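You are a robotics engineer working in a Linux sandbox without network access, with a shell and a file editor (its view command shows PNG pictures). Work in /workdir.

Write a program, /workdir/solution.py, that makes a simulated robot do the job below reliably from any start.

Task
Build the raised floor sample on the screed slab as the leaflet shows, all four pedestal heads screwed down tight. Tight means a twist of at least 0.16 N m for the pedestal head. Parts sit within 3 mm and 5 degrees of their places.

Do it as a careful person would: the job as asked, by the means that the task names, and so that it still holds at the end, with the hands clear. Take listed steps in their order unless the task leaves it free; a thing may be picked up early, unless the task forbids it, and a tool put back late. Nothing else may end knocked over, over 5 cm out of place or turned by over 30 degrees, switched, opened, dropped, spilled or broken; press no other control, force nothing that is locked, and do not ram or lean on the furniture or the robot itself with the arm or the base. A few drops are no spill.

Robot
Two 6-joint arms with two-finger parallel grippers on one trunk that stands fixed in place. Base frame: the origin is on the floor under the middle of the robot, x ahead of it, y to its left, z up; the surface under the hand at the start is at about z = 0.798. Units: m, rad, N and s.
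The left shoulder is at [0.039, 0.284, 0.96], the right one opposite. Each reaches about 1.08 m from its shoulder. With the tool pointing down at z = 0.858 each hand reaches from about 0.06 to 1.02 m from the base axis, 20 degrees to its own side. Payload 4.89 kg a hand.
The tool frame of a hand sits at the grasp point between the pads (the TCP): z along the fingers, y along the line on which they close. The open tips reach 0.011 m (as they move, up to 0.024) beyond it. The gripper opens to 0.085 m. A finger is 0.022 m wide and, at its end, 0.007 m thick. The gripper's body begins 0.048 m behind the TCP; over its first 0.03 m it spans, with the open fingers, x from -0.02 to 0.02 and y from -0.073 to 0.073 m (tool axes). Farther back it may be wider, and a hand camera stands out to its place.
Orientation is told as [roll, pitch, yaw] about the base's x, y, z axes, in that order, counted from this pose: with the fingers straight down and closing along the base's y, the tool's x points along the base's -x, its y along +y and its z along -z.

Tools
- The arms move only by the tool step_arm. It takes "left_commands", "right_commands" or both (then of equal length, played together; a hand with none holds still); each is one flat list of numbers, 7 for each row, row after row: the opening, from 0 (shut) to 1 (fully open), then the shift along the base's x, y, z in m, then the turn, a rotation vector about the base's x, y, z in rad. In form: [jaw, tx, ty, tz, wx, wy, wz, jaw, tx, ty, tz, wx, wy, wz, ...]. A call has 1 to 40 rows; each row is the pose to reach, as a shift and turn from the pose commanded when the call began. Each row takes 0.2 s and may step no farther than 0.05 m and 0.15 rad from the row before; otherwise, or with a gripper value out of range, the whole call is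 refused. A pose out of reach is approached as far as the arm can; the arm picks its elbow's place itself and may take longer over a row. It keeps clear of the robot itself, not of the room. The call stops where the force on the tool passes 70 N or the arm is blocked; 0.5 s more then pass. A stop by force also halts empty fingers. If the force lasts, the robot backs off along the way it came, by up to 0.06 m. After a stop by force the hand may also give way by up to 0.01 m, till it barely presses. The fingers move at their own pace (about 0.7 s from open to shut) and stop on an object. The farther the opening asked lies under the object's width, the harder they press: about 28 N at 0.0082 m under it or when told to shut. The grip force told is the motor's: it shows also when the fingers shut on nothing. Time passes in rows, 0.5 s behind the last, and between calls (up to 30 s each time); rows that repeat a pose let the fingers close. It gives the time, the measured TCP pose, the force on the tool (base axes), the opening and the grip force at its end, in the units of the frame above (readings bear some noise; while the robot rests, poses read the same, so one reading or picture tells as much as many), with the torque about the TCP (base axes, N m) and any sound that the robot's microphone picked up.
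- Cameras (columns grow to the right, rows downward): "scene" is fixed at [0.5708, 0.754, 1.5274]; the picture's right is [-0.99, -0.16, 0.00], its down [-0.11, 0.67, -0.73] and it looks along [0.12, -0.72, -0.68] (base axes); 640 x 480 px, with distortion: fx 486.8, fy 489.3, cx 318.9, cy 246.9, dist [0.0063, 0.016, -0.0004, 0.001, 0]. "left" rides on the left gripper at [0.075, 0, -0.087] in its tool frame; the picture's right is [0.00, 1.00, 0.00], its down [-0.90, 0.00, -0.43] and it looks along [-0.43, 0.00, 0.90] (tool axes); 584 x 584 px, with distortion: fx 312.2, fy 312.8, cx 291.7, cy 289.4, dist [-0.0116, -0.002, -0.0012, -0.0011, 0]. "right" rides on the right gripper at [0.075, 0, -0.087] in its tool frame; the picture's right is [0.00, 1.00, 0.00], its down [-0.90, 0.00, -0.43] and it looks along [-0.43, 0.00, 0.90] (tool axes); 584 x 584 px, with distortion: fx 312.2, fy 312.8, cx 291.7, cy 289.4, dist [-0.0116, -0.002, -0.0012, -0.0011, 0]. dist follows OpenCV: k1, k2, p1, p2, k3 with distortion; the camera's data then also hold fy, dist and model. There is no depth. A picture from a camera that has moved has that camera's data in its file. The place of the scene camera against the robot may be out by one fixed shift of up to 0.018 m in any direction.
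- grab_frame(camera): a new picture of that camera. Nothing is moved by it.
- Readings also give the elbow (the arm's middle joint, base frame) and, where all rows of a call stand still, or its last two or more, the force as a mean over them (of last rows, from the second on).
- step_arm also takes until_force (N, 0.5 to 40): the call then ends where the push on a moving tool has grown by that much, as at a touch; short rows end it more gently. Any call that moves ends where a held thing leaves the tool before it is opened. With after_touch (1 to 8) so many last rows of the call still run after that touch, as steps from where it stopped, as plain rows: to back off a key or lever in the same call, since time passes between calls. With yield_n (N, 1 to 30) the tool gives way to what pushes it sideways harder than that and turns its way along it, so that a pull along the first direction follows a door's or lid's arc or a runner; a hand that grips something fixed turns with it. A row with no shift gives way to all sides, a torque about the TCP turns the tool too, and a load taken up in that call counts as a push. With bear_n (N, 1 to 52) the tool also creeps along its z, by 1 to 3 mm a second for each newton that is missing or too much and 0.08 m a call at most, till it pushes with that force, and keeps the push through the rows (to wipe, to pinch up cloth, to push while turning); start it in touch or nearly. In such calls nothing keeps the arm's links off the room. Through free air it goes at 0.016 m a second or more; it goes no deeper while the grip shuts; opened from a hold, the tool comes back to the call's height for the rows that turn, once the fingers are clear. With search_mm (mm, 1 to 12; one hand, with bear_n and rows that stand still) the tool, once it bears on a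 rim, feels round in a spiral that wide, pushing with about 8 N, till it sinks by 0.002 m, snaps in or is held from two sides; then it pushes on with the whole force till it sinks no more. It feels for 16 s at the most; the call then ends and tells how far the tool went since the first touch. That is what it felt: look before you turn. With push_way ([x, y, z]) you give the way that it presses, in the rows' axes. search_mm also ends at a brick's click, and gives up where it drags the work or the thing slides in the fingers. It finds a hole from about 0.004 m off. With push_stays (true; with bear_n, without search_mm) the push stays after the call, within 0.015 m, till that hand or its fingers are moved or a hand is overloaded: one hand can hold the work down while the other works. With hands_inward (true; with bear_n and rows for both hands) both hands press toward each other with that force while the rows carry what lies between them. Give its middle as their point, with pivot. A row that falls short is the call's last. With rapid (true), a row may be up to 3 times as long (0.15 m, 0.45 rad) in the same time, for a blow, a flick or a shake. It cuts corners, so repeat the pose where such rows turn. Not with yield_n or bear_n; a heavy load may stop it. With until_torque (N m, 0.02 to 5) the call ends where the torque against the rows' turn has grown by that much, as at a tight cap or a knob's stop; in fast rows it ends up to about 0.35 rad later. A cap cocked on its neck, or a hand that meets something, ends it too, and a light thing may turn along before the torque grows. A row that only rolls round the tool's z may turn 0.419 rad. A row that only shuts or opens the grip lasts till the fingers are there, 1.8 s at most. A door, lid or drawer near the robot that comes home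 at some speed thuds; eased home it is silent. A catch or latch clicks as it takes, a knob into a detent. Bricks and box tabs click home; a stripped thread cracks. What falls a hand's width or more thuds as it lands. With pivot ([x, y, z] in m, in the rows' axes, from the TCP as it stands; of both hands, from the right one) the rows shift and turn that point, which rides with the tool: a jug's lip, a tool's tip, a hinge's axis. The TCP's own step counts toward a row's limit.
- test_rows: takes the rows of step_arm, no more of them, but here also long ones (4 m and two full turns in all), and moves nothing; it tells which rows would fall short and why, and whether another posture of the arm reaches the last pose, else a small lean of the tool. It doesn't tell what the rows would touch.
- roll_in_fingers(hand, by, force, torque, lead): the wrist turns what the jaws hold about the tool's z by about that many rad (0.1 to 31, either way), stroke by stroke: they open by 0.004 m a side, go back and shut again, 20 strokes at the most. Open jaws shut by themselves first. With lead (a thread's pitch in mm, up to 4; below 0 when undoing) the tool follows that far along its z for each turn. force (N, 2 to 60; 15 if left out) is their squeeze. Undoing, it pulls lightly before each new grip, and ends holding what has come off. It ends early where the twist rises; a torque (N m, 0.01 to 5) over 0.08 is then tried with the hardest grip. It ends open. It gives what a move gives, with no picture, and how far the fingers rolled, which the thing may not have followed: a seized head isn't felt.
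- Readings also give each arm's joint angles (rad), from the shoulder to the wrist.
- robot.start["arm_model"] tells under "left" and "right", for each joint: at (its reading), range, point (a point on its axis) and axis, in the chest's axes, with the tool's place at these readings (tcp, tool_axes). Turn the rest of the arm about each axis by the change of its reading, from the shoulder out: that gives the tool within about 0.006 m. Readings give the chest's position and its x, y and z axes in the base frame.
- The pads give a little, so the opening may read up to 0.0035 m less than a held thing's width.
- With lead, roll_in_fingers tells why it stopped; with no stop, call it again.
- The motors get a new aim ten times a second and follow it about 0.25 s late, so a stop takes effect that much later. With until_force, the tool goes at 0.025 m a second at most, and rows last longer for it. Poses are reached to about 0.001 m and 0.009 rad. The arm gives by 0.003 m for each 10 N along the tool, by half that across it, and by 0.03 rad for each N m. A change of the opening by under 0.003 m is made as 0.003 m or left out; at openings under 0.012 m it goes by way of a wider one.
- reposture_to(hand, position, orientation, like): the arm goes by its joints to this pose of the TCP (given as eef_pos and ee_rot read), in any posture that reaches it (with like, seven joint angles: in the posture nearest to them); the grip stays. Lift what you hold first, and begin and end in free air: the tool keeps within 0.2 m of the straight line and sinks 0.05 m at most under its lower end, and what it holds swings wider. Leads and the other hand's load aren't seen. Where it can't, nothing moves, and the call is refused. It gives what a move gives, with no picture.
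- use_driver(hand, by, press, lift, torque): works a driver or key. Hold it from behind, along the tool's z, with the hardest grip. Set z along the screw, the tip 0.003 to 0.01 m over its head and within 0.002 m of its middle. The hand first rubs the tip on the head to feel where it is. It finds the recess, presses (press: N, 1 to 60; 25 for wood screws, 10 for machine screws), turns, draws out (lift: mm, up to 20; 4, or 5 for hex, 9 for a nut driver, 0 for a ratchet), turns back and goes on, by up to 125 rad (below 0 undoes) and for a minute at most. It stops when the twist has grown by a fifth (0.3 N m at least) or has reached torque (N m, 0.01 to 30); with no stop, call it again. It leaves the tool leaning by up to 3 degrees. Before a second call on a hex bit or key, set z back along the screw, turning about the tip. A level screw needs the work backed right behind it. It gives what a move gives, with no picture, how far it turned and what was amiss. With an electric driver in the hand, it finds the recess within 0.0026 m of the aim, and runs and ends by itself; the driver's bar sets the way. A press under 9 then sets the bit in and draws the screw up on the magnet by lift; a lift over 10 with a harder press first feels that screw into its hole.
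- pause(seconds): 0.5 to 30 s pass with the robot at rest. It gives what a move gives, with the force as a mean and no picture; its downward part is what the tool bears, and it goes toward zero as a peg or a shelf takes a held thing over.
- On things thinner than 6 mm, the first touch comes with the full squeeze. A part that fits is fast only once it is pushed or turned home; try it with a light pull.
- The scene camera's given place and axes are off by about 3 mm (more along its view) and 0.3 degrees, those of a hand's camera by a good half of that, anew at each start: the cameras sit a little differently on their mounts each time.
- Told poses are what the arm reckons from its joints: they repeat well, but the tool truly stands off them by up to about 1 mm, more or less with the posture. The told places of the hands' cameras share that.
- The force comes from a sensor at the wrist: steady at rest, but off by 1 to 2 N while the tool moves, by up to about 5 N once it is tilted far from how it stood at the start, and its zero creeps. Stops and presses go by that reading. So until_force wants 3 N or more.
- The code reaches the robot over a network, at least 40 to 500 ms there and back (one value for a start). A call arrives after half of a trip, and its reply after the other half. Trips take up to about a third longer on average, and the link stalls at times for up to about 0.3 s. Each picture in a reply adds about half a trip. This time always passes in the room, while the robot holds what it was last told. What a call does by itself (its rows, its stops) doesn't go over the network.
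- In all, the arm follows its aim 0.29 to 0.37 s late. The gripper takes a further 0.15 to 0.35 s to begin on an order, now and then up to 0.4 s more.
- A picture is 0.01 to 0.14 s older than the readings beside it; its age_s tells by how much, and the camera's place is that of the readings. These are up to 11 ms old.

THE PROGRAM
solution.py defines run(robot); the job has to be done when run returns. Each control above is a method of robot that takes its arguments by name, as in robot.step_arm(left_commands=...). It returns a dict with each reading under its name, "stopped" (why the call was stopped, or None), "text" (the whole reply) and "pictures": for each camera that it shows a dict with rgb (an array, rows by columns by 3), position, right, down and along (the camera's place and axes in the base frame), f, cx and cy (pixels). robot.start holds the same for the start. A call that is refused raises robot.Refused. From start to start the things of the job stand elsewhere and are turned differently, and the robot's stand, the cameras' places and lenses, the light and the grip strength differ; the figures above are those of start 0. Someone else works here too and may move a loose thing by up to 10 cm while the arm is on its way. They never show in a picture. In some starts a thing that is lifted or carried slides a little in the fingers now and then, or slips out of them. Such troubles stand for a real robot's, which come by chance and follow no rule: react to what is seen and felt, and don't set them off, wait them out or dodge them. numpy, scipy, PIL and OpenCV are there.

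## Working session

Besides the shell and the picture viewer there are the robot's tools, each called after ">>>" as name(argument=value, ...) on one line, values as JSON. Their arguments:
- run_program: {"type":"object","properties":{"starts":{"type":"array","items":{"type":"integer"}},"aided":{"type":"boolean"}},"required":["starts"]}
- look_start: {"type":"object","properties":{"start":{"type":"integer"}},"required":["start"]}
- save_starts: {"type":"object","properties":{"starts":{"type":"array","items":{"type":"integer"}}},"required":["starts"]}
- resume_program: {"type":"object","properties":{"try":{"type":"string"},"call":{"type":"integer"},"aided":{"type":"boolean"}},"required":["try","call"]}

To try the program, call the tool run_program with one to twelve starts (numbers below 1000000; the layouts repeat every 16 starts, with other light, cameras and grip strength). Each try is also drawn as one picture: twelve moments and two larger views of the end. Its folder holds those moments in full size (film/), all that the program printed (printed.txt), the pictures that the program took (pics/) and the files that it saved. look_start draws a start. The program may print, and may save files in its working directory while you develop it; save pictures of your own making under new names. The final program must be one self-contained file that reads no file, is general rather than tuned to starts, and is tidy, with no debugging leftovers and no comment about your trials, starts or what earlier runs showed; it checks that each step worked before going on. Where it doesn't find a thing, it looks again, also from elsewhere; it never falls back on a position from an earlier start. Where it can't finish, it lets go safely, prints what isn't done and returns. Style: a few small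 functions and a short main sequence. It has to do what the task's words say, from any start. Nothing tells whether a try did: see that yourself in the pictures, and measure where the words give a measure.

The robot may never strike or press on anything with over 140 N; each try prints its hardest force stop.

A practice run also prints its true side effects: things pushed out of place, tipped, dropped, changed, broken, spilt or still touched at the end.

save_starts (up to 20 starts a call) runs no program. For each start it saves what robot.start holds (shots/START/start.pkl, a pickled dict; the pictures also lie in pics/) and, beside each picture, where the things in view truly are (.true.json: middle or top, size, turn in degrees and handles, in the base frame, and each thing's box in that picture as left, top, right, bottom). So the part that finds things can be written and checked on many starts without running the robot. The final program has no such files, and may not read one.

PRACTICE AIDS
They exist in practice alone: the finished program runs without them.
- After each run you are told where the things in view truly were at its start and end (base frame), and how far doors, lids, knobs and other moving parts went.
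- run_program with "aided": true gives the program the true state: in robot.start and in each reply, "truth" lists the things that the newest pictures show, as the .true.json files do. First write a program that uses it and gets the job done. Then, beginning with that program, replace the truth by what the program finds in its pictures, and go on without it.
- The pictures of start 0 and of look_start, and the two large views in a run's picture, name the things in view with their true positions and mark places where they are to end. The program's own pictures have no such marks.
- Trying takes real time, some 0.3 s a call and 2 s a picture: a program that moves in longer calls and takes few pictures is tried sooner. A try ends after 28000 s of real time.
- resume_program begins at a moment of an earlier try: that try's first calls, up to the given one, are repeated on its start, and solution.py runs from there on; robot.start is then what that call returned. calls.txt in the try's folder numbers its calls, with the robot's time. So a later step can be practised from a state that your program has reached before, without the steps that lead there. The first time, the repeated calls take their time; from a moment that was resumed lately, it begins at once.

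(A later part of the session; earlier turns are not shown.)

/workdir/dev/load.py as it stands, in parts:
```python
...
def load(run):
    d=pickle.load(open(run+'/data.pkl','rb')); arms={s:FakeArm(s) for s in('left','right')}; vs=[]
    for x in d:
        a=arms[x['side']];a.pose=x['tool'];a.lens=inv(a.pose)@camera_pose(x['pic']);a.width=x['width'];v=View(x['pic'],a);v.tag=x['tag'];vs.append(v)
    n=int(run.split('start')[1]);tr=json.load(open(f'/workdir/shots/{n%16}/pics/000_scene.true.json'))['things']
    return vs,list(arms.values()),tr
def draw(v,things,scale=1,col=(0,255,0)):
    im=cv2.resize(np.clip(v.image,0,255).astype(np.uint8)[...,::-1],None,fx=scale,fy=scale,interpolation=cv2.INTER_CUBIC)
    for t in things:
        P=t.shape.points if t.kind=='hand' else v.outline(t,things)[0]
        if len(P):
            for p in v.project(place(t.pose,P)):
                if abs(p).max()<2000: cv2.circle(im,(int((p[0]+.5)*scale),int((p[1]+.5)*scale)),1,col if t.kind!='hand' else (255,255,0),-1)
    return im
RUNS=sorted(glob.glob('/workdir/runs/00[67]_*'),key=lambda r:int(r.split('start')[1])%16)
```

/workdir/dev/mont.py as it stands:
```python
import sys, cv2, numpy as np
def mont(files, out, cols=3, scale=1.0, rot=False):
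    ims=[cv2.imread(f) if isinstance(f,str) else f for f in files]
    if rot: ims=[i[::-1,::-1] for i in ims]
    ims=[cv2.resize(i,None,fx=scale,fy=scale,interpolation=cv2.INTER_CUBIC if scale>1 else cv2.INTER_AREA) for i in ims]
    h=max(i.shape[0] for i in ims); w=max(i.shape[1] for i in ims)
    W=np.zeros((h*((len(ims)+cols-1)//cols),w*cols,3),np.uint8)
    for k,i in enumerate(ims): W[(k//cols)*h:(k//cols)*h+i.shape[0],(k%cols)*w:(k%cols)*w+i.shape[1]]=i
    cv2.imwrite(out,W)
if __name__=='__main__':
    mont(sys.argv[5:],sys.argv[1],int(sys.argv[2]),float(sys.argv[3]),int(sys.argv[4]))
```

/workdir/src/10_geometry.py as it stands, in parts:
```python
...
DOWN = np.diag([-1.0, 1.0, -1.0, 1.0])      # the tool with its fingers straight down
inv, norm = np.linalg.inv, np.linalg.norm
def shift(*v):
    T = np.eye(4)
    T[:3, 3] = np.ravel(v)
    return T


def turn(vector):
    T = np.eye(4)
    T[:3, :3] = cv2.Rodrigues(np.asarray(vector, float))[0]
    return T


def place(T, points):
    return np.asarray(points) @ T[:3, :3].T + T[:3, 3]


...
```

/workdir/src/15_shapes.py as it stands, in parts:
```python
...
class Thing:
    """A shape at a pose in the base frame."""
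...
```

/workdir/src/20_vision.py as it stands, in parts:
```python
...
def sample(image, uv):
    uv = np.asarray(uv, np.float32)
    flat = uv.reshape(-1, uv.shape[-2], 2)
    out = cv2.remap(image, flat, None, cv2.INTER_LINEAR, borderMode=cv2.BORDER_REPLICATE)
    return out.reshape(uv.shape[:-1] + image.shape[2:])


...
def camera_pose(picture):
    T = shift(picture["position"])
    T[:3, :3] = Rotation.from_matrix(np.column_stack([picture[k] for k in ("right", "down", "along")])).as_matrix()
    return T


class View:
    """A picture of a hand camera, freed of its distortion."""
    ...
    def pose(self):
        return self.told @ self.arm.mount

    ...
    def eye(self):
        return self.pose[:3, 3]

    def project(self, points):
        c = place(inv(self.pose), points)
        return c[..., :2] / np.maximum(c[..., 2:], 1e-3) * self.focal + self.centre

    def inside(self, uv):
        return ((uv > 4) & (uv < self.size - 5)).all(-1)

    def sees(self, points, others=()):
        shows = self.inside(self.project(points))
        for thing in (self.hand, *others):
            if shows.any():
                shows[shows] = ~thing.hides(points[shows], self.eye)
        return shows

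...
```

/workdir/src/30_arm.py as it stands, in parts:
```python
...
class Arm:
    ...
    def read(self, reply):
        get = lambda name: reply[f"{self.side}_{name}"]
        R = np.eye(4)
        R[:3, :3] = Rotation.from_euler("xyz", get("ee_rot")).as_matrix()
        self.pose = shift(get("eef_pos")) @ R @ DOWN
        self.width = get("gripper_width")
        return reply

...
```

```bash
cd /workdir && ls runs/008_start32/pics | grep png | tr '\n' ' ' | cut -c1-1500; echo; ls runs/008_start36/pics | grep png | tr '\n' ' ' | cut -c1-900; echo; grep -v "step_arm\|measure_work" runs/008_start47/log.txt | cut -c1-200 | awk '!s[substr($0,index($0,"]"))]++' | head -80
```

```text
000_left.png 000_right.png 000_scene.png 004_left.png 006_left.png 009_left.png 011_left.png 014_left.png 016_left.png 020_right.png 023_right.png 025_right.png 028_right.png 030_right.png 033_right.png 035_right.png 038_right.png 041_right.png 043_right.png 047_right.png 051_left.png 054_left.png 056_left.png 059_left.png 063_left.png 066_left.png 072_left.png 075_left.png 078_left.png 083_left.png 094_left.png 097_right.png 103_right.png 105_right.png 109_right.png 115_left.png 125_left.png 128_right.png 130_right.png 133_right.png 138_right.png 140_right.png 143_right.png 149_left.png 158_left.png 162_right.png 167_right.png 169_right.png 172_right.png 178_left.png 186_left.png 189_right.png 194_right.png 196_right.png 200_right.png 203_right.png 208_right.png 211_right.png 215_right.png 218_right.png 222_right.png 227_right.png 230_right.png 234_right.png 237_right.png 241_right.png 244_right.png 248_right.png 251_right.png 255_right.png 261_right.png 263_right.png 267_right.png 270_right.png 274_right.png 277_right.png 281_right.png 284_right.png 289_right.png 294_right.png 296_right.png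 300_right.png 303_right.png 307_right.png 310_right.png 314_right.png 318_right.png 322_right.png 327_right.png 329_right.png 333_right.png 336_right.png 340_right.png 343_right.png 347_right.png 351_right.png 355_right.png 360_right.png 362_right.png 366_right.png 369_right.png 373_right.png 376_right.png 381_right.png 384_right.png 388_right.png 393_right.png 395_right.png 399_right.pn

000_left.png 000_right.png 000_scene.png 003_left.png 006_left.png 009_left.png 011_left.png 014_left.png 016_left.png 020_right.png 023_right.png 025_right.png 028_right.png 030_right.png 033_right.png 035_right.png 038_right.png 040_right.png 043_right.png 047_right.png 051_left.png 054_left.png 056_left.png 059_left.png 063_left.png 067_right.png 074_right.png 076_right.png 080_right.png 086_left.png 097_left.png 104_right.png 106_right.png 109_right.png 115_left.png 124_left.png 126_left.png 131_left.png 134_left.png 137_left.png 142_right.png 152_right.png 155_right.png 157_right.png 159_right.png 161_right.png 163_right.png 165_right.png 167_right.png 174_right.png 177_right.png 179_right.png 181_right.png 183_right.png 185_right.png 187_right.png 194_right.png 196_right.png 199_right.png 201_right.png 203_right.png 205_right.png 207_right.png 214_right.png 216_right.png 218_right.

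[49 t83] survey slab [701.5, 50.4, 807.0] {'batten': 2, 'board': 5, 'pad': 4, 'head': 4} (34.4s)
[49 t83] choose head right cost 1.0 at [751.1, -225.0, 833.1] tilt 0 lean 0 slant -0.00 open 0.060 hold [0.0, 0.0, 31.6]  (1.2s)
[52 t122] look {'batten': 2, 'board': 5, 'pad': 4, 'head': 4} lost 0 sharp ['batten', 'pad', 'head', 'head'] (1.4s)
[52 t122] choose head right cost 0.1 at [751.5, -224.8, 833.0] tilt 1 lean 1 slant 0.01 open 0.060 hold [0.0, 0.0, 31.6]  err [-0.5, 1.2, -1.0] tilt 1/0 (1.1s)
[55 t131] grasp w 0.0439 off [0.2, -0.0, -0.0] (0.0s)
[57 t133] find_held 0.53 in tool [-0.2, 1.0, 4.9] axis [ 0.    0.03 -1.  ] w 0.0439 err [-0.5, 0.3, -1.1] tilt 1/0 (0.0s)
[59 t137] find_held 0.51 in tool [-0.0, 1.0, 4.8] axis [ 0.    0.03 -1.  ] w 0.0439 err [-0.1, 0.5, -1.1] tilt 0/1 (0.0s)
[62 t140] find_held 0.54 in tool [-0.0, 1.1, 4.5] axis [ 0.01  0.03 -1.  ] w 0.0439 err [-0.6, 0.3, -0.9] tilt 1/0 (0.0s)
[62 t140] misfit head [0.1, 1.1] (0.0s)
[64 t143] seat done (0.3s)
[67 t153] misfit head [0.9, 0.6] (0.0s)
[67 t153] sits True err [-0.9, 0.2, 0.3] tilt 1/0 (0.1s)
[70 t160] grasp w 0.0436 off [0.5, -0.4, 0.3] (0.0s)
[72 t230]    roll_in_fingers left {'hand': 'left', 'by': 25, 'torque': 0.25, 'lead': 3.0} [764.8, 124.6, 879.1] F [0.2, -0.1, -0.1] w 0.0644 None ['fingers rolled: 18.5', 'strokes: 7']
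[73 t254]    roll_in_fingers left {'hand': 'left', 'by': 25, 'torque': 0.25, 'lead': 3.0} [764.8, 124.6, 879.4] F [0.8, 0.2, -0.6] w 0.0644 the twist at the wrist rose to the torque asked for ['finger
[74 t255] tighten done (0.4s)
[75 t255] misfit head [1.0, 1.1] (0.0s)
[75 t255] sits True err [-1.1, 0.2, 0.7] tilt 1/0 (0.1s)
[75 t255] install ======== head {'head': 3, 'pad': 4, 'batten': 2, 'board': 5} (4.6s)
[75 t255] choose head right cost 0.3 at [676.4, -225.0, 833.0] tilt 0 lean 0 slant 0.00 open 0.060 hold [0.0, 0.0, 31.6]  err [-0.6, 1.0, -1.0] tilt 0/0 (0.7s)
[79 t269] grasp w 0.0439 off [0.3, -0.0, 0.4] (0.1s)
[81 t271] find_held 0.48 in tool [-0.3, 0.8, 5.7] axis [ 0.    0.02 -1.  ] w 0.0439 err [-0.4, 0.4, -1.1] tilt 1/0 (0.0s)
[83 t274] find_held 0.42 in tool [0.1, 0.9, 5.2] axis [ 0.    0.01 -1.  ] w 0.0439 err [-0.8, 1.1, -0.8] tilt 0/1 (0.0s)
[86 t277] find_held 0.55 in tool [0.2, 1.0, 5.1] axis [ 0.01  0.02 -1.  ] w 0.0439 err [-0.8, 0.9, -0.6] tilt 1/0 (0.0s)
[86 t277] misfit head [0.6, 0.5] (0.0s)
[90 t282] misfit head [1.5, 1.1] (0.0s)
[90 t282] sits True err [-1.3, 1.1, 1.1] tilt 2/0 (0.1s)
[93 t289] grasp w 0.0439 off [-0.1, -0.7, 0.4] (0.0s)
[95 t360]    roll_in_fingers right {'hand': 'right', 'by': 25, 'torque': 0.25, 'lead': 3.0} [764.6, -25.3, 878.9] F [0.6, 0.2, 0.4] w 0.0647 None ['fingers rolled: 17.977', 'strokes: 7']
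[96 t384]    roll_in_fingers right {'hand': 'right', 'by': 25, 'torque': 0.25, 'lead': 3.0} [763.8, -25.8, 878.8] F [0.8, -0.2, -0.2] w 0.0647 the twist at the wrist rose to the torque asked for ['fin
[97 t386] tighten done (0.2s)
[98 t386] misfit head [1.0, 0.6] (0.0s)
[98 t386] sits True err [-0.6, 1.7, -1.0] tilt 2/0 (0.1s)
[98 t386] install ======== head {'head': 2, 'pad': 4, 'batten': 2, 'board': 5} (1.5s)
[98 t386] choose head right cost 4.8 at [861.8, -151.6, 827.9] tilt 90 lean 0 slant -0.00 open 0.060 hold [-12.1, 0.0, 19.5]  (0.5s)
[100 t388] look {'batten': 2, 'board': 5, 'pad': 4, 'head': 2} lost 0 sharp ['pad', 'head'] (1.8s)
[100 t388] choose head right cost 4.2 at [900.7, -200.4, 827.7] tilt 90 lean 0 slant -0.00 open 0.060 hold [-12.1, 0.0, 19.5]  err [-0.3, 0.6, -1.3] tilt 90/90 (0.5s)
[103 t398] grasp w 0.0429 off [-0.0, 0.9, -0.1] (0.0s)
[105 t400] find_held 0.66 in tool [-5.7, 1.0, 12.2] axis [-1. -0. -0.] w 0.0429 err [-0.6, 1.4, -1.2] tilt 90/90 (0.0s)
[105 t400] seat NOT AS HELD (0.0s)
[107 t404] find_held 0.65 in tool [-5.7, 1.1, 12.2] axis [-1. -0.  0.] w 0.0429 err [-0.9, 0.2, -0.5] tilt 90/90 (0.0s)
[111 t411] look {'batten': 2, 'board': 5, 'pad': 4, 'head': 2} lost 0 sharp ['head', 'head'] (1.2s)
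[111 t411] set_aside done (1.4s)
[111 t411] choose head right cost 1.1 at [469.2, -0.7, 818.7] tilt 90 lean 45 slant 0.00 open 0.060 hold [-8.5, 0.0, 28.0]  err [-0.8, 1.3, -1.3] tilt 90/90 (0.7s)
[114 t421] grasp w 0.0436 off [0.3, 0.2, 0.1] (0.1s)
[116 t423] find_held 0.64 in tool [-3.5, 1.0, 6.5] axis [-0.71 -0.   -0.71] w 0.0436 err [0.1, 1.1, 1.0] tilt 90/90 (0.0s)
[118 t428] find_held 0.57 in tool [-4.1, 1.0, 7.4] axis [-0.71 -0.   -0.7 ] w 0.0436 err [-0.9, 1.0, -0.2] tilt 0/0 (0.0s)
[121 t431] find_held 0.61 in tool [-4.0, 1.0, 7.2] axis [-0.75 -0.01 -0.67] w 0.0436 err [-0.9, 0.5, -0.6] tilt 3/3 (0.0s)
[121 t431] misfit head [1.8, 0.9] (0.0s)
[123 t434] seat done (0.4s)
[126 t443] misfit head [1.4, 0.1] (0.0s)
[126 t443] sits True err [0.2, -0.2, -0.3] tilt 2/0 (0.1s)
[129 t451] grasp w 0.0436 off [-0.0, -0.5, 0.8] (0.0s)
[131 t522]    roll_in_fingers left {'hand': 'left', 'by': 25, 'torque': 0.25, 'lead': 3.0} [639.1, 124.7, 878.5] F [1.0, -0.3, 0.9] w 0.0644 None ['fingers rolled: 18.675', 'strokes: 7']
[132 t544]    roll_in_fingers left {'hand': 'left', 'by': 25, 'torque': 0.25, 'lead': 3.0} [639.0, 124.7, 878.7] F [0.7, 0.9, 0.1] w 0.0644 the twist at the wrist rose to the torque asked for ['finger
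[134 t545] misfit head [1.4, 1.2] (0.0s)
[134 t545] sits True err [-0.4, -0.1, 0.8] tilt 1/0 (0.1s)
[134 t545] install ======== head {'head': 1, 'pad': 4, 'batten': 2, 'board': 5} (6.2s)
[134 t545] choose head right cost 5.1 at [554.0, -79.7, 822.9] tilt 120 lean 15 slant 0.00 open 0.060 hold [-11.7, 0.0, 16.4]  err [-211.0, -53.7, -49.1] tilt 120/0 (0.4s)
[139 t561] SNAG in grasp the fingers missed the head
[140 t563] choose head right cost 5.3 at [554.0, -79.7, 822.9] tilt 120 lean 15 slant 0.00 open 0.060 hold [-11.7, 0.0, 16.4]  (0.5s)
[142 t564] look {'batten': 2, 'board': 5, 'pad': 4} lost 1 sharp [] (0.9s)
[144 t568] look {'batten': 2, 'board': 5, 'pad': 4, 'head': 1} lost 0 sharp [] (3.5s)
[144 t568] choose head right cost 5.3 at [848.3, -263.3, 824.5] tilt 119 lean 1 slant -0.00 open 0.060 hold [10.5, 0.0, 13.5]  (0.4s)
[146 t575] look {'batten': 2, 'board': 5, 'pad': 4, 'head': 1} lost 0 sharp ['pad', 'pad', 'head'] (2.0s)
[146 t575] choose head right cost 4.6 at [880.7, -364.6, 814.8] tilt 123 lean 11 slant -0.00 open 0.060 hold [11.2, 0.0, 14.9]  err [-0.3, 1.4, -0.2] tilt 123/123 (0.3s)
[149 t586] grasp w 0.0422 off [-0.1, 0.6, 0.1] (0.0s)
[151 t587] find_held 0.64 in tool [6.4, 0.9, 15.4] axis [0.93 0.   0.36] w 0.0422 err [0.3, 2.6, -0.6] tilt 122/123 (0.0s)
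[153 t592] find_held 0.61 in tool [6.7, 1.0, 15.2] axis [0.93 0.   0.37] w 0.0422 err [0.6, 2.0, -1.3] tilt 91/92 (0.0s)
[157 t599] look {'batten': 2, 'board': 5, 'pad': 4, 'head': 1} lost 0 sharp ['head'] (1.1s)
[157 t599] set_aside done (1.3s)
[157 t599] choose head right cost 1.1 at [455.1, -4.3, 818.6] tilt 89 lean 36 slant -0.00 open 0.060 hold [9.6, 0.0, 26.9]  err [0.1, 1.7, -0.4] tilt 89/90 (0.4s)
[160 t610] grasp w 0.0422 off [0.2, 0.2, 0.5] (0.1s)
[162 t611] find_held 0.52 in tool [6.0, 0.8, 7.4] axis [ 0.78 -0.01 -0.63] w 0.0422 err [-0.4, 1.2, -0.2] tilt 87/90 (0.0s)
[164 t617] find_held 0.45 in tool [7.6, 0.8, 5.0] axis [ 0.8 -0.  -0.6] w 0.0422 err [0.5, 2.3, 0.8] tilt 2/3 (0.0s)
[167 t620] find_held 0.40 in tool [6.9, 0.9, 4.9] axis [ 0.81 -0.   -0.59] w 0.0422 err [-0.1, 2.4, 0.5] tilt 1/0 (0.5s)
[167 t620] misfit head [2.2, 1.7] (0.0s)
[169 t623] seat done (0.9s)
[172 t633] misfit head [1.1, 1.2] (0.0s)
[172 t633] sits True err [-1.1, 0.3, 0.7] tilt 0/0 (0.1s)
```

```bash
cd /workdir && python dev/mont.py my/m1.png 3 0.85 1 runs/008_start32/pics/{189,194,196,200}_right.png runs/008_start36/pics/{155,157}_right.png; grep -v "step_arm\|measure_work" runs/008_start47/log.txt | cut -c1-200 | awk '!s[substr($0,index($0,"]"))]++' | sed -n 81,110p
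```

```text
[175 t640] grasp w 0.0439 off [-0.4, -0.8, 0.8] (0.0s)
[177 t721]    roll_in_fingers left {'hand': 'left', 'by': 25, 'torque': 0.25, 'lead': 3.0} [638.5, -25.5, 878.8] F [0.5, -0.2, 0.4] w 0.0647 the twist at the wrist rose to the torque asked for ['finge
[179 t722] misfit head [2.0, 2.6] (0.0s)
[179 t722] sits False err [-0.3, 0.8, 1.6] tilt 4/0 (0.1s)
[182 t727] look {'batten': 2, 'board': 5, 'pad': 4} lost 0 sharp [] (2.9s)
[182 t727] choose NONE (0.0s)
[207 t764] survey slab [701.8, 49.9, 807.6] {'batten': 2, 'board': 5, 'pad': 4, 'head': 1} (35.3s)
[207 t764] choose head right cost 5.4 at [868.6, -260.3, 822.5] tilt 132 lean 23 slant -0.19 open 0.060 hold [-11.2, 0.0, 14.9]  (0.2s)
[209 t796] look {'batten': 2, 'board': 5, 'pad': 4, 'head': 1} lost 0 sharp ['pad', 'pad', 'head'] (1.4s)
[209 t796] choose head right cost 4.6 at [865.6, -262.5, 823.6] tilt 140 lean 23 slant -0.17 open 0.060 hold [-10.5, 0.0, 13.5]  err [100.6, -236.5, -48.4] tilt 140/0 (0.2s)
[214 t809] choose head right cost 5.2 at [865.6, -262.5, 823.6] tilt 140 lean 23 slant -0.17 open 0.060 hold [-10.5, 0.0, 13.5]  (0.2s)
[216 t810] look {'batten': 2, 'board': 5, 'pad': 4} lost 1 sharp ['pad', 'pad'] (1.3s)
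[218 t814] look {'batten': 2, 'board': 5, 'pad': 4, 'head': 1} lost 0 sharp [] (2.5s)
[218 t814] choose head right cost 5.4 at [881.3, -66.3, 825.1] tilt 130 lean 5 slant -0.00 open 0.060 hold [-8.5, 0.0, 11.0]  (0.4s)
[220 t819] look {'batten': 2, 'board': 5, 'pad': 4, 'head': 1} lost 0 sharp ['head'] (1.2s)
[220 t819] choose head right cost 4.6 at [878.6, -67.8, 827.7] tilt 135 lean 0 slant -0.00 open 0.060 hold [-8.5, 0.0, 11.0]  err [113.6, -41.8, -44.3] tilt 135/0 (0.3s)
[225 t830] choose head right cost 5.2 at [878.6, -67.8, 827.7] tilt 135 lean 0 slant -0.00 open 0.060 hold [-8.5, 0.0, 11.0]  (0.3s)
[227 t832] choose head right cost 4.6 at [878.6, -67.7, 829.4] tilt 133 lean 2 slant -0.00 open 0.060 hold [-8.5, 0.0, 11.0]  err [113.6, -41.7, -42.6] tilt 133/0 (0.3s)
[232 t843] choose head right cost 5.2 at [878.6, -67.7, 829.4] tilt 133 lean 2 slant -0.00 open 0.060 hold [-8.5, 0.0, 11.0]  (0.3s)
[234 t845] look {'batten': 2, 'board': 5, 'pad': 4, 'head': 1} lost 0 sharp ['head'] (1.4s)
[234 t845] choose head right cost 4.6 at [878.4, -67.6, 829.4] tilt 133 lean 2 slant -0.00 open 0.060 hold [-8.5, 0.0, 11.0]  err [113.4, -41.6, -42.6] tilt 133/0 (0.3s)
[239 t857] choose head right cost 5.2 at [878.4, -67.6, 829.4] tilt 133 lean 2 slant -0.00 open 0.060 hold [-8.5, 0.0, 11.0]  (0.3s)
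[241 t858] look {'batten': 2, 'board': 5, 'pad': 4, 'head': 1} lost 0 sharp ['head'] (1.3s)
[241 t858] choose head right cost 4.6 at [878.2, -67.7, 829.5] tilt 132 lean 3 slant -0.00 open 0.060 hold [-8.5, 0.0, 11.0]  err [113.2, -41.7, -42.5] tilt 132/0 (0.3s)
[246 t869] choose head right cost 5.2 at [878.2, -67.7, 829.5] tilt 132 lean 3 slant -0.00 open 0.060 hold [-8.5, 0.0, 11.0]  (0.3s)
[248 t871] choose head right cost 4.6 at [878.1, -67.7, 829.6] tilt 132 lean 3 slant -0.00 open 0.060 hold [-8.5, 0.0, 11.0]  err [113.1, -41.7, -42.4] tilt 132/0 (0.3s)
[253 t882] choose head right cost 5.2 at [878.1, -67.7, 829.6] tilt 132 lean 3 slant -0.00 open 0.060 hold [-8.5, 0.0, 11.0]  (0.3s)
[255 t884] choose head right cost 4.6 at [878.0, -67.8, 829.7] tilt 131 lean 4 slant -0.00 open 0.060 hold [-8.5, 0.0, 11.0]  err [113.0, -41.8, -42.3] tilt 131/0 (0.3s)
[260 t895] choose head right cost 5.2 at [878.0, -67.8, 829.7] tilt 131 lean 4 slant -0.00 open 0.060 hold [-8.5, 0.0, 11.0]  (0.3s)
[262 t896] choose head right cost 4.6 at [877.9, -67.8, 829.6] tilt 132 lean 3 slant -0.00 open 0.060 hold [-8.5, 0.0, 11.0]  err [112.9, -41.8, -42.4] tilt 132/0 (0.3s)
```

View /workdir/my/m1.png

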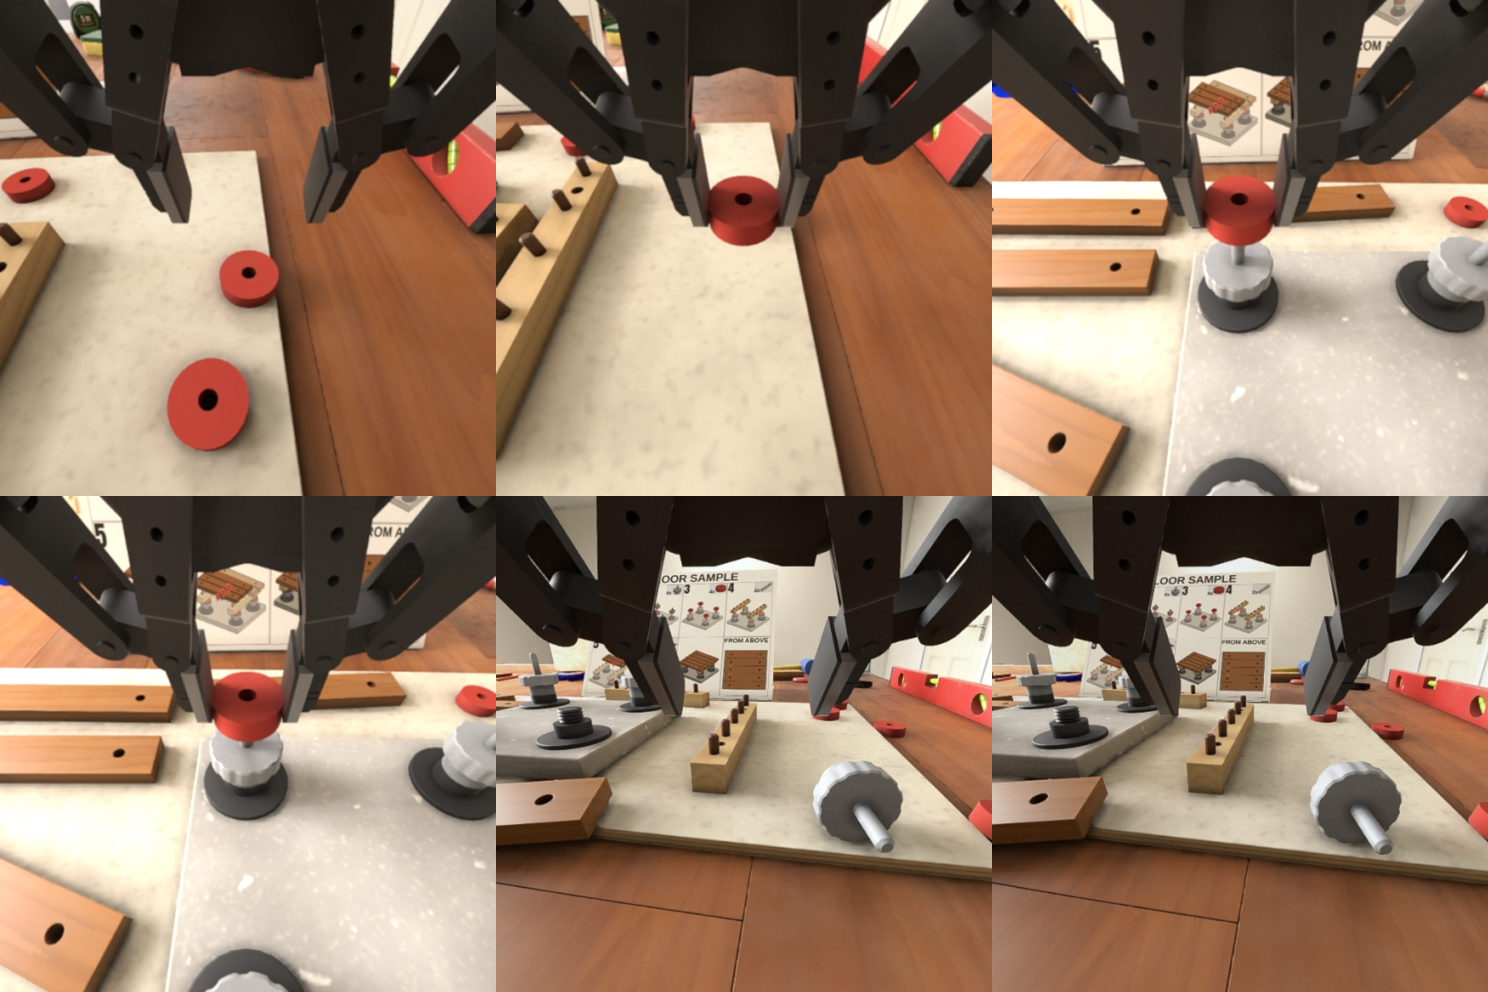

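```bash
cd /workdir && cat runs/008_start32/pics/194_right.json | head -50; cat >> dev/load.py <<'E'
class PicArm:
    def __init__(s,width): s.mount=np.eye(4); s.width=width; s.lens=LENS
_s=pickle.load(open('/workdir/shots/0/start.pkl','rb'))
def lens_of(run,side):
    j=json.load(open(f'{run}/pics/000_{side}.json')); 
    return j
def pic(f):
    j=json.load(open(f.replace('.png','.json'))); j['rgb']=cv2.imread(f)[...,::-1].copy(); return j
E
python - <<'E'
exec(open('dev/load.py').read())
print(_s.keys()); print({k:v for k,v in _s['pictures']['right'].items() if k!='rgb'})
R=np.eye(4);R[:3,:3]=Rotation.from_euler('xyz',_s['right_ee_rot']).as_matrix()
print(np.round(inv(shift(_s['right_eef_pos'])@R@DOWN)@camera_pose(_s['pictures']['right']),5))
E
```

```text
{"position": [0.6401, -0.2855, 0.9588], "right": [0.031, 0.9995, -0.0046], "down": [0.7616, -0.0207, 0.6476], "along": [0.6472, -0.0236, -0.762], "f": 312.2, "cx": 291.7, "cy": 289.4, "fy": 312.8, "dist": [-0.0116, -0.002, -0.0012, -0.0011, 0], "model": "radial", "age_s": 0.092}dict_keys(['stopped', 'text', 'clock', 'left_eef_pos', 'left_ee_rot', 'left_contact_force', 'left_moment', 'left_gripper_width', 'left_finger_force', 'left_joint angles', 'left_elbow', 'right_eef_pos', 'right_ee_rot', 'right_contact_force', 'right_moment', 'right_gripper_width', 'right_finger_force', 'right_joint angles', 'right_elbow', 'chest position', 'chest axes', 'pictures', 'arm_model'])
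{'position': array([ 0.4782, -0.2198,  1.1494]), 'right': array([1.e-03, 1.e+00, 4.e-04]), 'down': array([ 0.9023, -0.0011,  0.431 ]), 'along': array([ 0.431 ,  0.    , -0.9023]), 'f': 312.2, 'cx': 291.7, 'cy': 289.4, 'fy': 312.8, 'dist': array([-0.0116, -0.002 , -0.0012, -0.0011,  0.    ]), 'model': 'radial', 'age_s': 0.022}
[[-1.0000e-03 -9.0234e-01 -4.3102e-01  7.5100e-02]
 [ 1.0000e+00 -1.0900e-03 -4.0000e-05  8.0000e-04]
 [-4.4000e-04 -4.3102e-01  9.0234e-01 -8.6900e-02]
 [ 0.0000e+00  0.0000e+00  0.0000e+00  1.0000e+00]]
```

```bash
cd /workdir && python - <<'E'
exec(open('dev/load.py').read())
for run in RUNS[:3]:
    d=pickle.load(open(run+'/data.pkl','rb'))
    for x in d[::4]:
        L=inv(x['tool'])@camera_pose(x['pic']); print(run[-8:],x['side'],np.round(L[:3,3]*1000,2),np.round(L[:3,0],4))
for n in range(6):
    s=pickle.load(open(f'shots/{n}/start.pkl','rb'))
    for side in ('left','right'):
        R=np.eye(4);R[:3,:3]=Rotation.from_euler('xyz',s[side+'_ee_rot']).as_matrix()
        L=inv(shift(s[side+'_eef_pos'])@R@DOWN)@camera_pose(s['pictures'][side]); print(n,side,s[side+'_ee_rot'],np.round(L[:3,3]*1000,2),np.round(L[:3,0],4))
E
```

```text
_start16 left [ 74.33  -0.25 -86.75] [0.0026 1.     0.0012]
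_start16 left [ 74.3   -0.09 -86.32] [1.7e-03 1.0e+00 3.0e-04]
_start16 left [ 74.5   -0.5  -86.68] [ 1.0e-04  1.0e+00 -1.4e-03]
_start16 right [ 74.5  -0.5 -86.6] [5.e-04 1.e+00 3.e-04]
_start16 right [ 73.93  -0.17 -86.85] [0.0015 1.     0.0017]
_start16 right [ 75.89   0.34 -86.9 ] [ 1.0e-04  1.0e+00 -1.2e-03]
_start17 left [ 74.9   0.  -86.7] [-2.e-04  1.e+00 -9.e-04]
_start17 left [ 74.67  -0.22 -86.15] [ 2.e-04  1.e+00 -8.e-04]
_start17 left [ 75.    -0.68 -86.8 ] [-2.e-04  1.e+00 -3.e-04]
_start17 right [ 74.49  -0.59 -86.9 ] [ 6.0e-04  1.0e+00 -1.9e-03]
_start17 right [ 74.47  -0.35 -86.75] [-0.0013  1.     -0.001 ]
_start17 right [ 75.73   0.79 -86.8 ] [5.e-04 1.e+00 9.e-04]
_start18 left [ 75.29   0.35 -86.92] [1.e-03 1.e+00 1.e-04]
_start18 left [ 75.37   0.35 -86.65] [1.6e-03 1.0e+00 2.0e-04]
_start18 left [ 74.67   0.42 -86.45] [-4.e-04  1.e+00  8.e-04]
_start18 right [ 75.03   0.68 -87.05] [ 4.0e-04  1.0e+00 -1.1e-03]
_start18 right [ 75.5    0.85 -87.  ] [-2.e-04  1.e+00 -8.e-04]
_start18 right [ 75.02  -0.75 -86.5 ] [ 0.e+00  1.e+00 -2.e-04]
0 left [0.0, 0.0, 0.0] [ 75.1   0.4 -86.5] [-0.0016  1.     -0.001 ]
0 right [0.0, 0.0, 0.0] [ 75.1   0.8 -86.9] [-1.e-03  1.e+00 -4.e-04]
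1 left [0.0, 0.002, 0.002] [ 74.87  -0.35 -86.45] [-1.6e-03  1.0e+00  3.0e-04]
1 right [0.0, 0.0, -0.001] [ 74.8   -0.77 -86.5 ] [-8.e-04  1.e+00  7.e-04]
2 left [0.0, 0.002, 0.0] [ 74.87   0.5  -86.05] [-5.0e-04  1.0e+00  2.4e-03]
2 right [-0.003, -0.002, -0.002] [ 74.13   0.19 -86.65] [-0.0011  1.      0.0018]
3 left [0.0, 0.0, 0.0] [ 74.8   0.5 -86.4] [ 6.e-04  1.e+00 -0.e+00]
3 right [0.0, 0.0, 0.0] [ 74.4   0.6 -86.8] [-1.e-04  1.e+00 -6.e-04]
4 left [0.0, 0.002, -0.002] [ 74.97  -0.25 -86.15] [5.0e-04 1.0e+00 2.1e-03]
4 right [-0.004, 0.0, 0.0] [ 74.4   -1.05 -86.8 ] [ 0.e+00  1.e+00 -4.e-04]
5 left [-0.002, -0.002, 0.0] [ 75.03  -0.67 -86.35] [ 4.e-04  1.e+00 -1.e-04]
5 right [0.002, 0.0, 0.0] [ 75.3   -0.63 -86.7 ] [-1.0e-04  1.0e+00  1.6e-03]
```

```bash
cd /workdir && python - <<'E'
exec(open('dev/load.py').read())
A=[]
for run in RUNS:
    d=pickle.load(open(run+'/data.pkl','rb'))
    for side in ('left','right'):
        L=np.array([np.r_[(M:=inv(x['tool'])@camera_pose(x['pic']))[:3,3]*1000,M[:3,0]*1000,M[0,2]*1000] for x in d if x['side']==side])
        print(run[-8:],side,len(L),np.round(L.mean(0),2),np.round(L.std(0),2)); A.append(L)
A=np.vstack(A);print(A.mean(0),A.std(0))
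E
cat runs/006_start16/solution.py | sed -n '/^def run/,$p' | head -50
```

```text
_start16 left 11 [ 7.474e+01  2.000e-02 -8.638e+01  1.600e+00  1.000e+03  2.900e-01
 -4.292e+02] [0.36 0.36 0.2  0.9  0.   1.4  1.27]
_start16 right 11 [ 7.4620e+01 -3.1000e-01 -8.6720e+01  9.0000e-01  1.0000e+03  2.7000e-01
 -4.2934e+02] [0.58 0.45 0.17 0.53 0.   1.24 1.35]
_start17 left 11 [ 7.491e+01  2.000e-02 -8.658e+01 -1.500e-01  1.000e+03 -5.200e-01
 -4.306e+02] [0.35 0.32 0.23 0.39 0.   0.75 0.83]
_start17 right 11 [ 7.4810e+01 -3.8000e-01 -8.6820e+01  1.2000e-01  1.0000e+03 -8.4000e-01
 -4.3062e+02] [0.54 0.45 0.15 0.59 0.   1.17 0.52]
_start18 left 11 [ 7.5270e+01  2.1000e-01 -8.6520e+01  4.7000e-01  1.0000e+03 -4.0000e-02
 -4.3026e+02] [0.39 0.35 0.23 0.78 0.   0.49 0.78]
_start18 right 11 [ 7.5190e+01  4.3000e-01 -8.6750e+01  1.1000e-01  1.0000e+03 -4.3000e-01
 -4.3071e+02] [0.42 0.53 0.26 0.44 0.   0.69 0.41]
_start19 left 11 [ 7.4730e+01  2.3000e-01 -8.6350e+01  5.4000e-01  1.0000e+03 -1.7600e+00
 -4.2968e+02] [0.39 0.49 0.22 0.74 0.   1.41 1.03]
_start19 right 11 [ 7.4620e+01  9.0000e-02 -8.6570e+01  0.0000e+00  1.0000e+03 -1.2500e+00
 -4.3044e+02] [0.69 0.43 0.19 0.7  0.   1.72 1.09]
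6_start4 left 11 [ 7.486e+01 -2.500e-01 -8.647e+01 -2.200e-01  1.000e+03  6.800e-01
 -4.303e+02] [0.4  0.29 0.32 0.79 0.   0.86 0.96]
6_start4 right 11 [ 7.4930e+01 -5.8000e-01 -8.6630e+01 -7.8000e-01  1.0000e+03  4.8000e-01
 -4.3035e+02] [0.57 0.63 0.18 0.43 0.   0.78 0.75]
_start21 left 11 [ 7.5460e+01 -1.0000e-02 -8.6530e+01 -2.8000e-01  1.0000e+03  8.1000e-01
 -4.2979e+02] [0.37 0.32 0.19 0.81 0.   1.06 1.25]
_start21 right 11 [ 7.5440e+01  1.5000e-01 -8.6770e+01 -4.1000e-01  1.0000e+03  4.8000e-01
 -4.2944e+02] [0.59 0.34 0.19 0.55 0.   1.23 0.92]
_start22 left 11 [ 7.5360e+01 -2.1000e-01 -8.6360e+01 -1.0000e-01  1.0000e+03  6.9000e-01
 -4.2952e+02] [0.37 0.37 0.18 0.8  0.   1.03 1.03]
_start22 right 11 [ 7.5650e+01 -3.2000e-01 -8.6810e+01 -2.3000e-01  1.0000e+03  2.4000e-01
 -4.2979e+02] [0.58 0.53 0.24 0.63 0.   1.32 0.81]
6_start7 left 11 [ 7.5110e+01 -2.7000e-01 -8.6570e+01 -8.7000e-01  1.0000e+03 -4.6000e-01
 -4.3135e+02] [0.2  0.26 0.17 0.6  0.   0.89 0.95]
6_start7 right 11 [ 7.5200e+01 -3.6000e-01 -8.6880e+01 -8.2000e-01  1.0000e+03 -9.0000e-02
 -4.3114e+02] [0.34 0.42 0.22 0.68 0.   1.19 0.98]
_start24 left 11 [ 7.4960e+01  3.2000e-01 -8.6510e+01 -3.8000e-01  1.0000e+03  2.7000e-01
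 -4.3012e+02] [0.33 0.32 0.2  0.42 0.   0.74 0.66]
_start24 right 11 [ 7.4830e+01  3.2000e-01 -8.6770e+01 -6.1000e-01  1.0000e+03 -3.1000e-01
 -4.3021e+02] [0.33 0.51 0.16 0.91 0.   0.65 0.78]
_start25 left 11 [ 7.4890e+01 -3.2000e-01 -8.6390e+01  1.1800e+00  1.0000e+03 -1.8000e-01
 -4.3087e+02] [0.37 0.25 0.08 0.91 0.   0.95 0.76]
_start25 right 11 [ 7.5040e+01 -4.8000e-01 -8.6740e+01  1.3000e+00  1.0000e+03  1.6000e-01
 -4.3107e+02] [0.49 0.61 0.18 0.5  0.   0.84 0.72]
_start26 left 11 [ 7.5470e+01 -1.3000e-01 -8.6470e+01 -1.1000e-01  1.0000e+03  2.5000e-01
 -4.3032e+02] [0.45 0.24 0.17 0.4  0.   0.58 0.69]
_start26 right 11 [ 7.5650e+01  1.0000e-02 -8.6840e+01 -1.0000e-01  1.0000e+03 -2.2000e-01
 -4.3027e+02] [0.61 0.47 0.25 0.73 0.   0.64 0.59]
_start11 left 11 [ 7.5510e+01 -3.0000e-02 -8.6520e+01  7.3000e-01  1.0000e+03 -1.2800e+00
 -4.3006e+02] [0.34 0.36 0.17 0.54 0.   1.23 0.77]
_start11 right 11 [ 7.5590e+01  5.0000e-02 -8.6850e+01  5.7000e-01  1.0000e+03 -1.3800e+00
 -4.2995e+02] [0.58 0.37 0.23 0.66 0.   1.46 1.  ]
_start28 left 11 [ 7.5410e+01 -1.9000e-01 -8.6700e+01 -2.0000e-02  1.0000e+03 -1.1000e+00
 -4.3033e+02] [0.27 0.37 0.18 0.64 0.   1.17 0.89]
_start28 right 11 [ 7.5480e+01 -8.0000e-02 -8.6980e+01  3.0000e-01  1.0000e+03 -1.0100e+00
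 -4.3024e+02] [0.45 0.31 0.18 0.64 0.   0.95 0.9 ]
_start29 left 11 [ 7.5200e+01 -3.0000e-01 -8.6470e+01 -6.9000e-01  1.0000e+03 -7.0000e-02
 -4.3029e+02] [0.34 0.35 0.13 0.67 0.   0.64 0.62]
_start29 right 11 [ 7.5320e+01 -4.8000e-01 -8.6730e+01 -9.7000e-01  1.0000e+03 -4.5000e-01
 -4.3054e+02] [0.46 0.68 0.23 0.45 0.   0.95 0.86]
_start30 left 11 [ 7.4910e+01 -1.4000e-01 -8.6410e+01 -3.5000e-01  1.0000e+03 -3.9000e-01
 -4.3015e+02] [0.29 0.3  0.17 0.49 0.   0.62 0.35]
_start30 right 11 [ 7.5120e+01 -5.2000e-01 -8.6580e+01 -4.1000e-01  1.0000e+03 -6.9000e-01
 -4.3063e+02] [0.55 0.44 0.16 0.56 0.   0.88 0.5 ]
_start31 left 11 [ 7.542e+01  1.400e-01 -8.660e+01  7.900e-01  1.000e+03 -1.060e+00
 -4.300e+02] [0.36 0.32 0.15 0.66 0.   1.2  1.06]
_start31 right 11 [ 7.5360e+01  2.8000e-01 -8.6900e+01  6.7000e-01  1.0000e+03 -1.2400e+00
 -4.2982e+02] [0.39 0.41 0.18 0.48 0.   1.24 1.24]
[ 7.51583018e+01 -9.70451191e-02 -8.66297714e+01  5.61119648e-02
  9.99998756e+02 -3.17272652e-01 -4.30230967e+02] [5.39029727e-01 4.95955160e-01 2.61813710e-01 9.15949692e-01
 1.20688162e-03 1.24287814e+00 1.01843660e+00]
def run(robot):
    L, R = Arm(robot, 'left'), Arm(robot, 'right')
    data = []
    def snap(a, tag):
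        r = robot.grab_frame(camera=a.side)
        data.append(dict(tag=tag, side=a.side, pic=r['pictures'][a.side], tool=a.pose, width=a.width, truth=r.get('truth')))
    slab = np.array([t for t in robot.start['truth'] if 'slab' in t['name']][0]['centre'])
    park = lambda a: shift(0.42, np.sign(a.base[1]) * 0.5, 1.1) @ DOWN
    R.travel(park(R))
    for a in (L, R):
        s = np.sign(a.base[1])
        for x, y in ((0.48, 0.42), (0.68, 0.42), (0.9, 0.42), (0.9, 0.14), (0.68, 0.14), (0.48, 0.14)):
            t = np.array([x, s * y, 0.81])
            T = a.viewpoint(t, 0.34, -heading(t - a.base)); a.travel(T); snap(a, 'survey')
        for yaw, lean in ((0, 0.6), (0, 0), (1.6, 0), (2.7, 0.0), (-1.6, 0.1)):
            T = a.viewpoint(slab, 0.25, yaw, lean); st = a.travel(T); snap(a, 'cal')
            print(a.side, st, np.round((a.pose - T)[:3, 3] * 1000, 1), np.round(rotvec(a.pose @ inv(T)), 3), round(a.spare(T), 3))
        a.travel(park(a))
    pickle.dump(data, open('data.pkl', 'wb'))
```

```bash
cd /workdir && python - <<'E'
import re
s=open('dev/load.py').read()
s=s[:s.index('class PicArm')]+'''
LENS=np.array([[0,-.9027,-.4302,.0752],[1,0,0,0],[0,-.4302,.9027,-.0866],[0,0,0,1.]])
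class PicArm:
    def __init__(s,width): s.mount=np.eye(4); s.width=width; s.lens=LENS
def pic(f,width=0.06):
    j=json.load(open(f.replace('.png','.json'))); j['rgb']=cv2.imread(f)[...,::-1].copy(); return View(j,PicArm(width))
'''
open('dev/load.py','w').write(s)
exec(s)
v=pic('runs/008_start32/pics/194_right.png',.0343)
# expected place in tool: hold [-4.7,0,26.5] lean 15
hold=shift(-.0047,0,.0265)@turn(-.26*Y)@DOWN
t=Thing('pad',v.hand.pose@inv(hold)); print(place(inv(v.hand.pose),t.middle), v.hand.pose[:3,:3].T@t.axis)
a=draw(v,[t],6); b=draw(v,[],6)
c=(v.project(t.middle)*6).astype(int)
mont([i[c[1]-330:c[1]+330,c[0]-330:c[0]+330] for i in (a,b)],'my/m1.png',2,1,True)
E
```

```text
[0.00072812 0.         0.02101927] [-2.57096150e-01  5.81916837e-17 -9.66448613e-01]
```

View /workdir/my/m1.png

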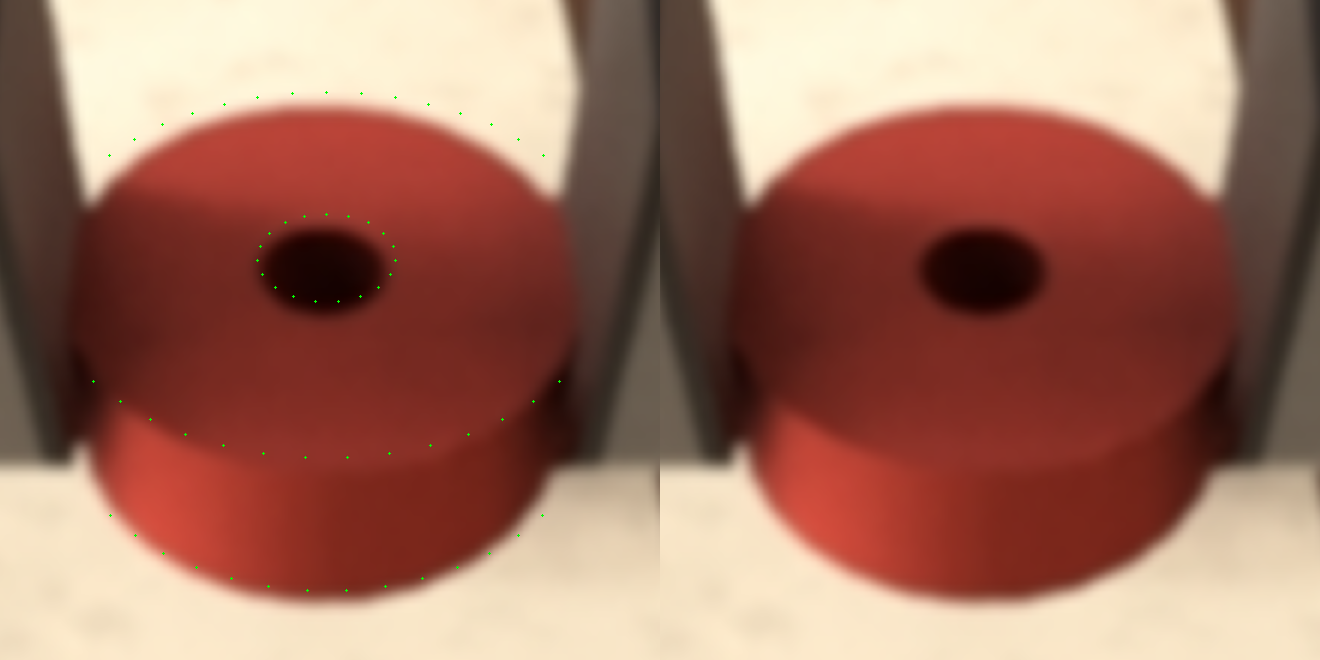

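```bash
cd /workdir && cat dev/t5.py dev/r5.sh; python - <<'E'
exec(open('dev/load.py').read())
print(json.load(open('/workdir/shots/0/pics/000_scene.true.json'))['things'][11])
E
```

```text
exec(open('dev/load.py').read())
cv2.setNumThreads(1)
NAME={'slab':'slab','head':'head','pad':'pad','batten':'batten','board':'floorboard'}
def colour(t,vs,others):
    out=[]
    for v in vs:
        P=place(t.pose,t.shape.core[::3]);P=P[v.sees(P,others)]
        if len(P)>10: out.append(np.median(np.log(np.maximum(sample(v.image,v.project(P)[None])[0],0)+10),0))
    if not out: return '-'
    o=np.array(out);r,g,b=o.T
    return f'warm {np.median(r-b):.2f}({(r-b).min():.2f},{(r-b).max():.2f}) red {np.median(r-2*g+b):.2f}({(r-2*g+b).min():.2f}) L {o.mean():.1f}'
for k in map(int,sys.argv[1:]):
    run=RUNS[k];vs,arms,tr=load(run);sv=[v for v in vs if v.tag=='survey'];t0=time.time()
    c=[t for t in tr if 'slab' in t['name']][0]['centre']
    slab=Thing('slab',shift(c[0],c[1],.807));calibrate(slab,vs,arms);mat=Thing('mat',slab.pose@shift(.04,0,0));things=[slab,Thing('surrounds',mat.pose),Thing('ground',mat.pose)]
    print(run,'mat',support(mat,sv,[slab]),'slab',[round(t.merit,2) for t in find('slab',sv,[])])
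    for kind in('batten','board','pad','head'):
        t1=time.time();f=find(kind,sv,things);T=[t for t in tr if NAME[kind] in t['name']]
        used=set()
        for t in f:
            d=[norm(t.middle-x['centre']) for x in T];j=int(np.argmin(d));P=t.skin;gap=min((P[:,2]-.798).min(),mat.distance(P).min())
            if d[j]<.02: used.add(j);w=f"ok {d[j]*1000:.1f}mm {np.degrees(angle(t.axis,Z))-T[j]['tilt']:.0f}deg"
            else: w=f'FALSE {(t.middle-slab.pose[:3,3]).round(2)}'
            print(f'  {k} {kind} {t.merit:.2f} n=0 gap {gap*1000:.1f}  {w}')
        print(f'  {k} {kind} {time.time()-t1:.0f}s',''.join(f" MISS{x['centre']}" for j,x in enumerate(T) if j not in used),flush=True);things+=f[:len(T)]
export OMP_NUM_THREADS=1; (python dev/t5.py 0 1 2 3 4 5 6 7 > my/o1 2>&1 &  python dev/t5.py 8 9 10 11 12 13 14 15 > my/o2 2>&1; wait); cat my/o1 my/o2 > my/o
grep -E "MISS|Error|line" my/o
for k in batten board pad head; do echo "== $k"; grep -E "$k.*FALSE" my/o | sort -k3,3nr | head -6;  grep -E "$k.*ok" my/o | sort -k3,3n | head -8; echo worst; grep -E "$k.*ok" my/o | sort -k8,8nr | head -4;  grep -E "$k.*ok" my/o | grep -vE " -?[012]deg"; grep -E "$k [0-9]+s" my/o | awk '{printf "%s ",$3}'; echo; done
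{'name': 'pedestal head', 'centre': [0.618, -0.259, 0.829], 'size': [0.044, 0.044, 0.054], 'yaw': 41.0, 'tilt': 90, 'foot_top_z': [0.807, 0.851], 'box': [354, 163, 375, 181]}
```

```bash
cd /workdir && cat > dev/t8.py <<'E'
exec(open('dev/load.py').read())
NAME={'head':'head','pad':'pad','batten':'batten','board':'floorboard'}
out={k:[] for k in NAME}; out['mat']=[];out['hand']=[]
for run in RUNS:
    vs,arms,tr=load(run)
    for v in vs[::2]:
        for t in tr:
            for k,n in NAME.items():
                if n in t['name']:
                    P=np.array(t['centre'])+np.random.randn(60,3)*(0.004)
                    if k=='board':P[:,2]+=.007
                    if norm(v.eye-t['centre'])<1.7*(v.eye-t['centre'])[2] and v.sees(P).all():
                        c=np.median(np.log(sample(v.image,v.project(P)[None])[0].clip(0)+10),0); out[k].append([c[0]-c[1],c[2]-c[1],c.mean()])
        P=v.hand.skin; P=P[v.inside(v.project(P))]
        c=np.median(np.log(sample(v.image,v.project(P)[None])[0].clip(0)+10),0); out['hand'].append([c[0]-c[1],c[2]-c[1],c.mean()])
for k,o in out.items():
    if o: print(k,len(o),np.round(np.percentile(o,[0,1,5,50,95,99,100],axis=0).T,2).tolist())
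E
OMP_NUM_THREADS=1 python dev/t8.py
```

```text
head 158 [[-0.03, -0.02, -0.0, 0.04, 0.11, 0.14, 0.26], [-0.18, -0.13, -0.12, -0.05, 0.01, 0.03, 0.05], [4.01, 4.06, 4.29, 4.94, 5.34, 5.51, 5.52]]
pad 170 [[0.81, 0.82, 0.85, 0.91, 0.98, 1.01, 1.07], [-0.24, -0.23, -0.22, -0.17, -0.11, -0.1, -0.09], [3.73, 4.01, 4.16, 4.5, 4.74, 4.79, 4.82]]
batten 125 [[0.16, 0.16, 0.17, 0.22, 0.29, 0.32, 0.33], [-0.45, -0.43, -0.43, -0.37, -0.3, -0.27, -0.26], [4.3, 4.52, 4.59, 4.89, 5.11, 5.18, 5.21]]
board 238 [[0.05, 0.09, 0.14, 0.36, 0.45, 0.46, 0.47], [-0.63, -0.61, -0.57, -0.41, -0.11, -0.07, -0.06], [4.52, 4.56, 4.66, 4.93, 5.38, 5.47, 5.51]]
hand 176 [[0.03, 0.04, 0.05, 0.12, 0.2, 0.23, 0.25], [-0.19, -0.18, -0.17, -0.11, -0.05, -0.03, -0.02], [3.57, 3.64, 3.73, 3.98, 4.37, 4.54, 4.58]]
```

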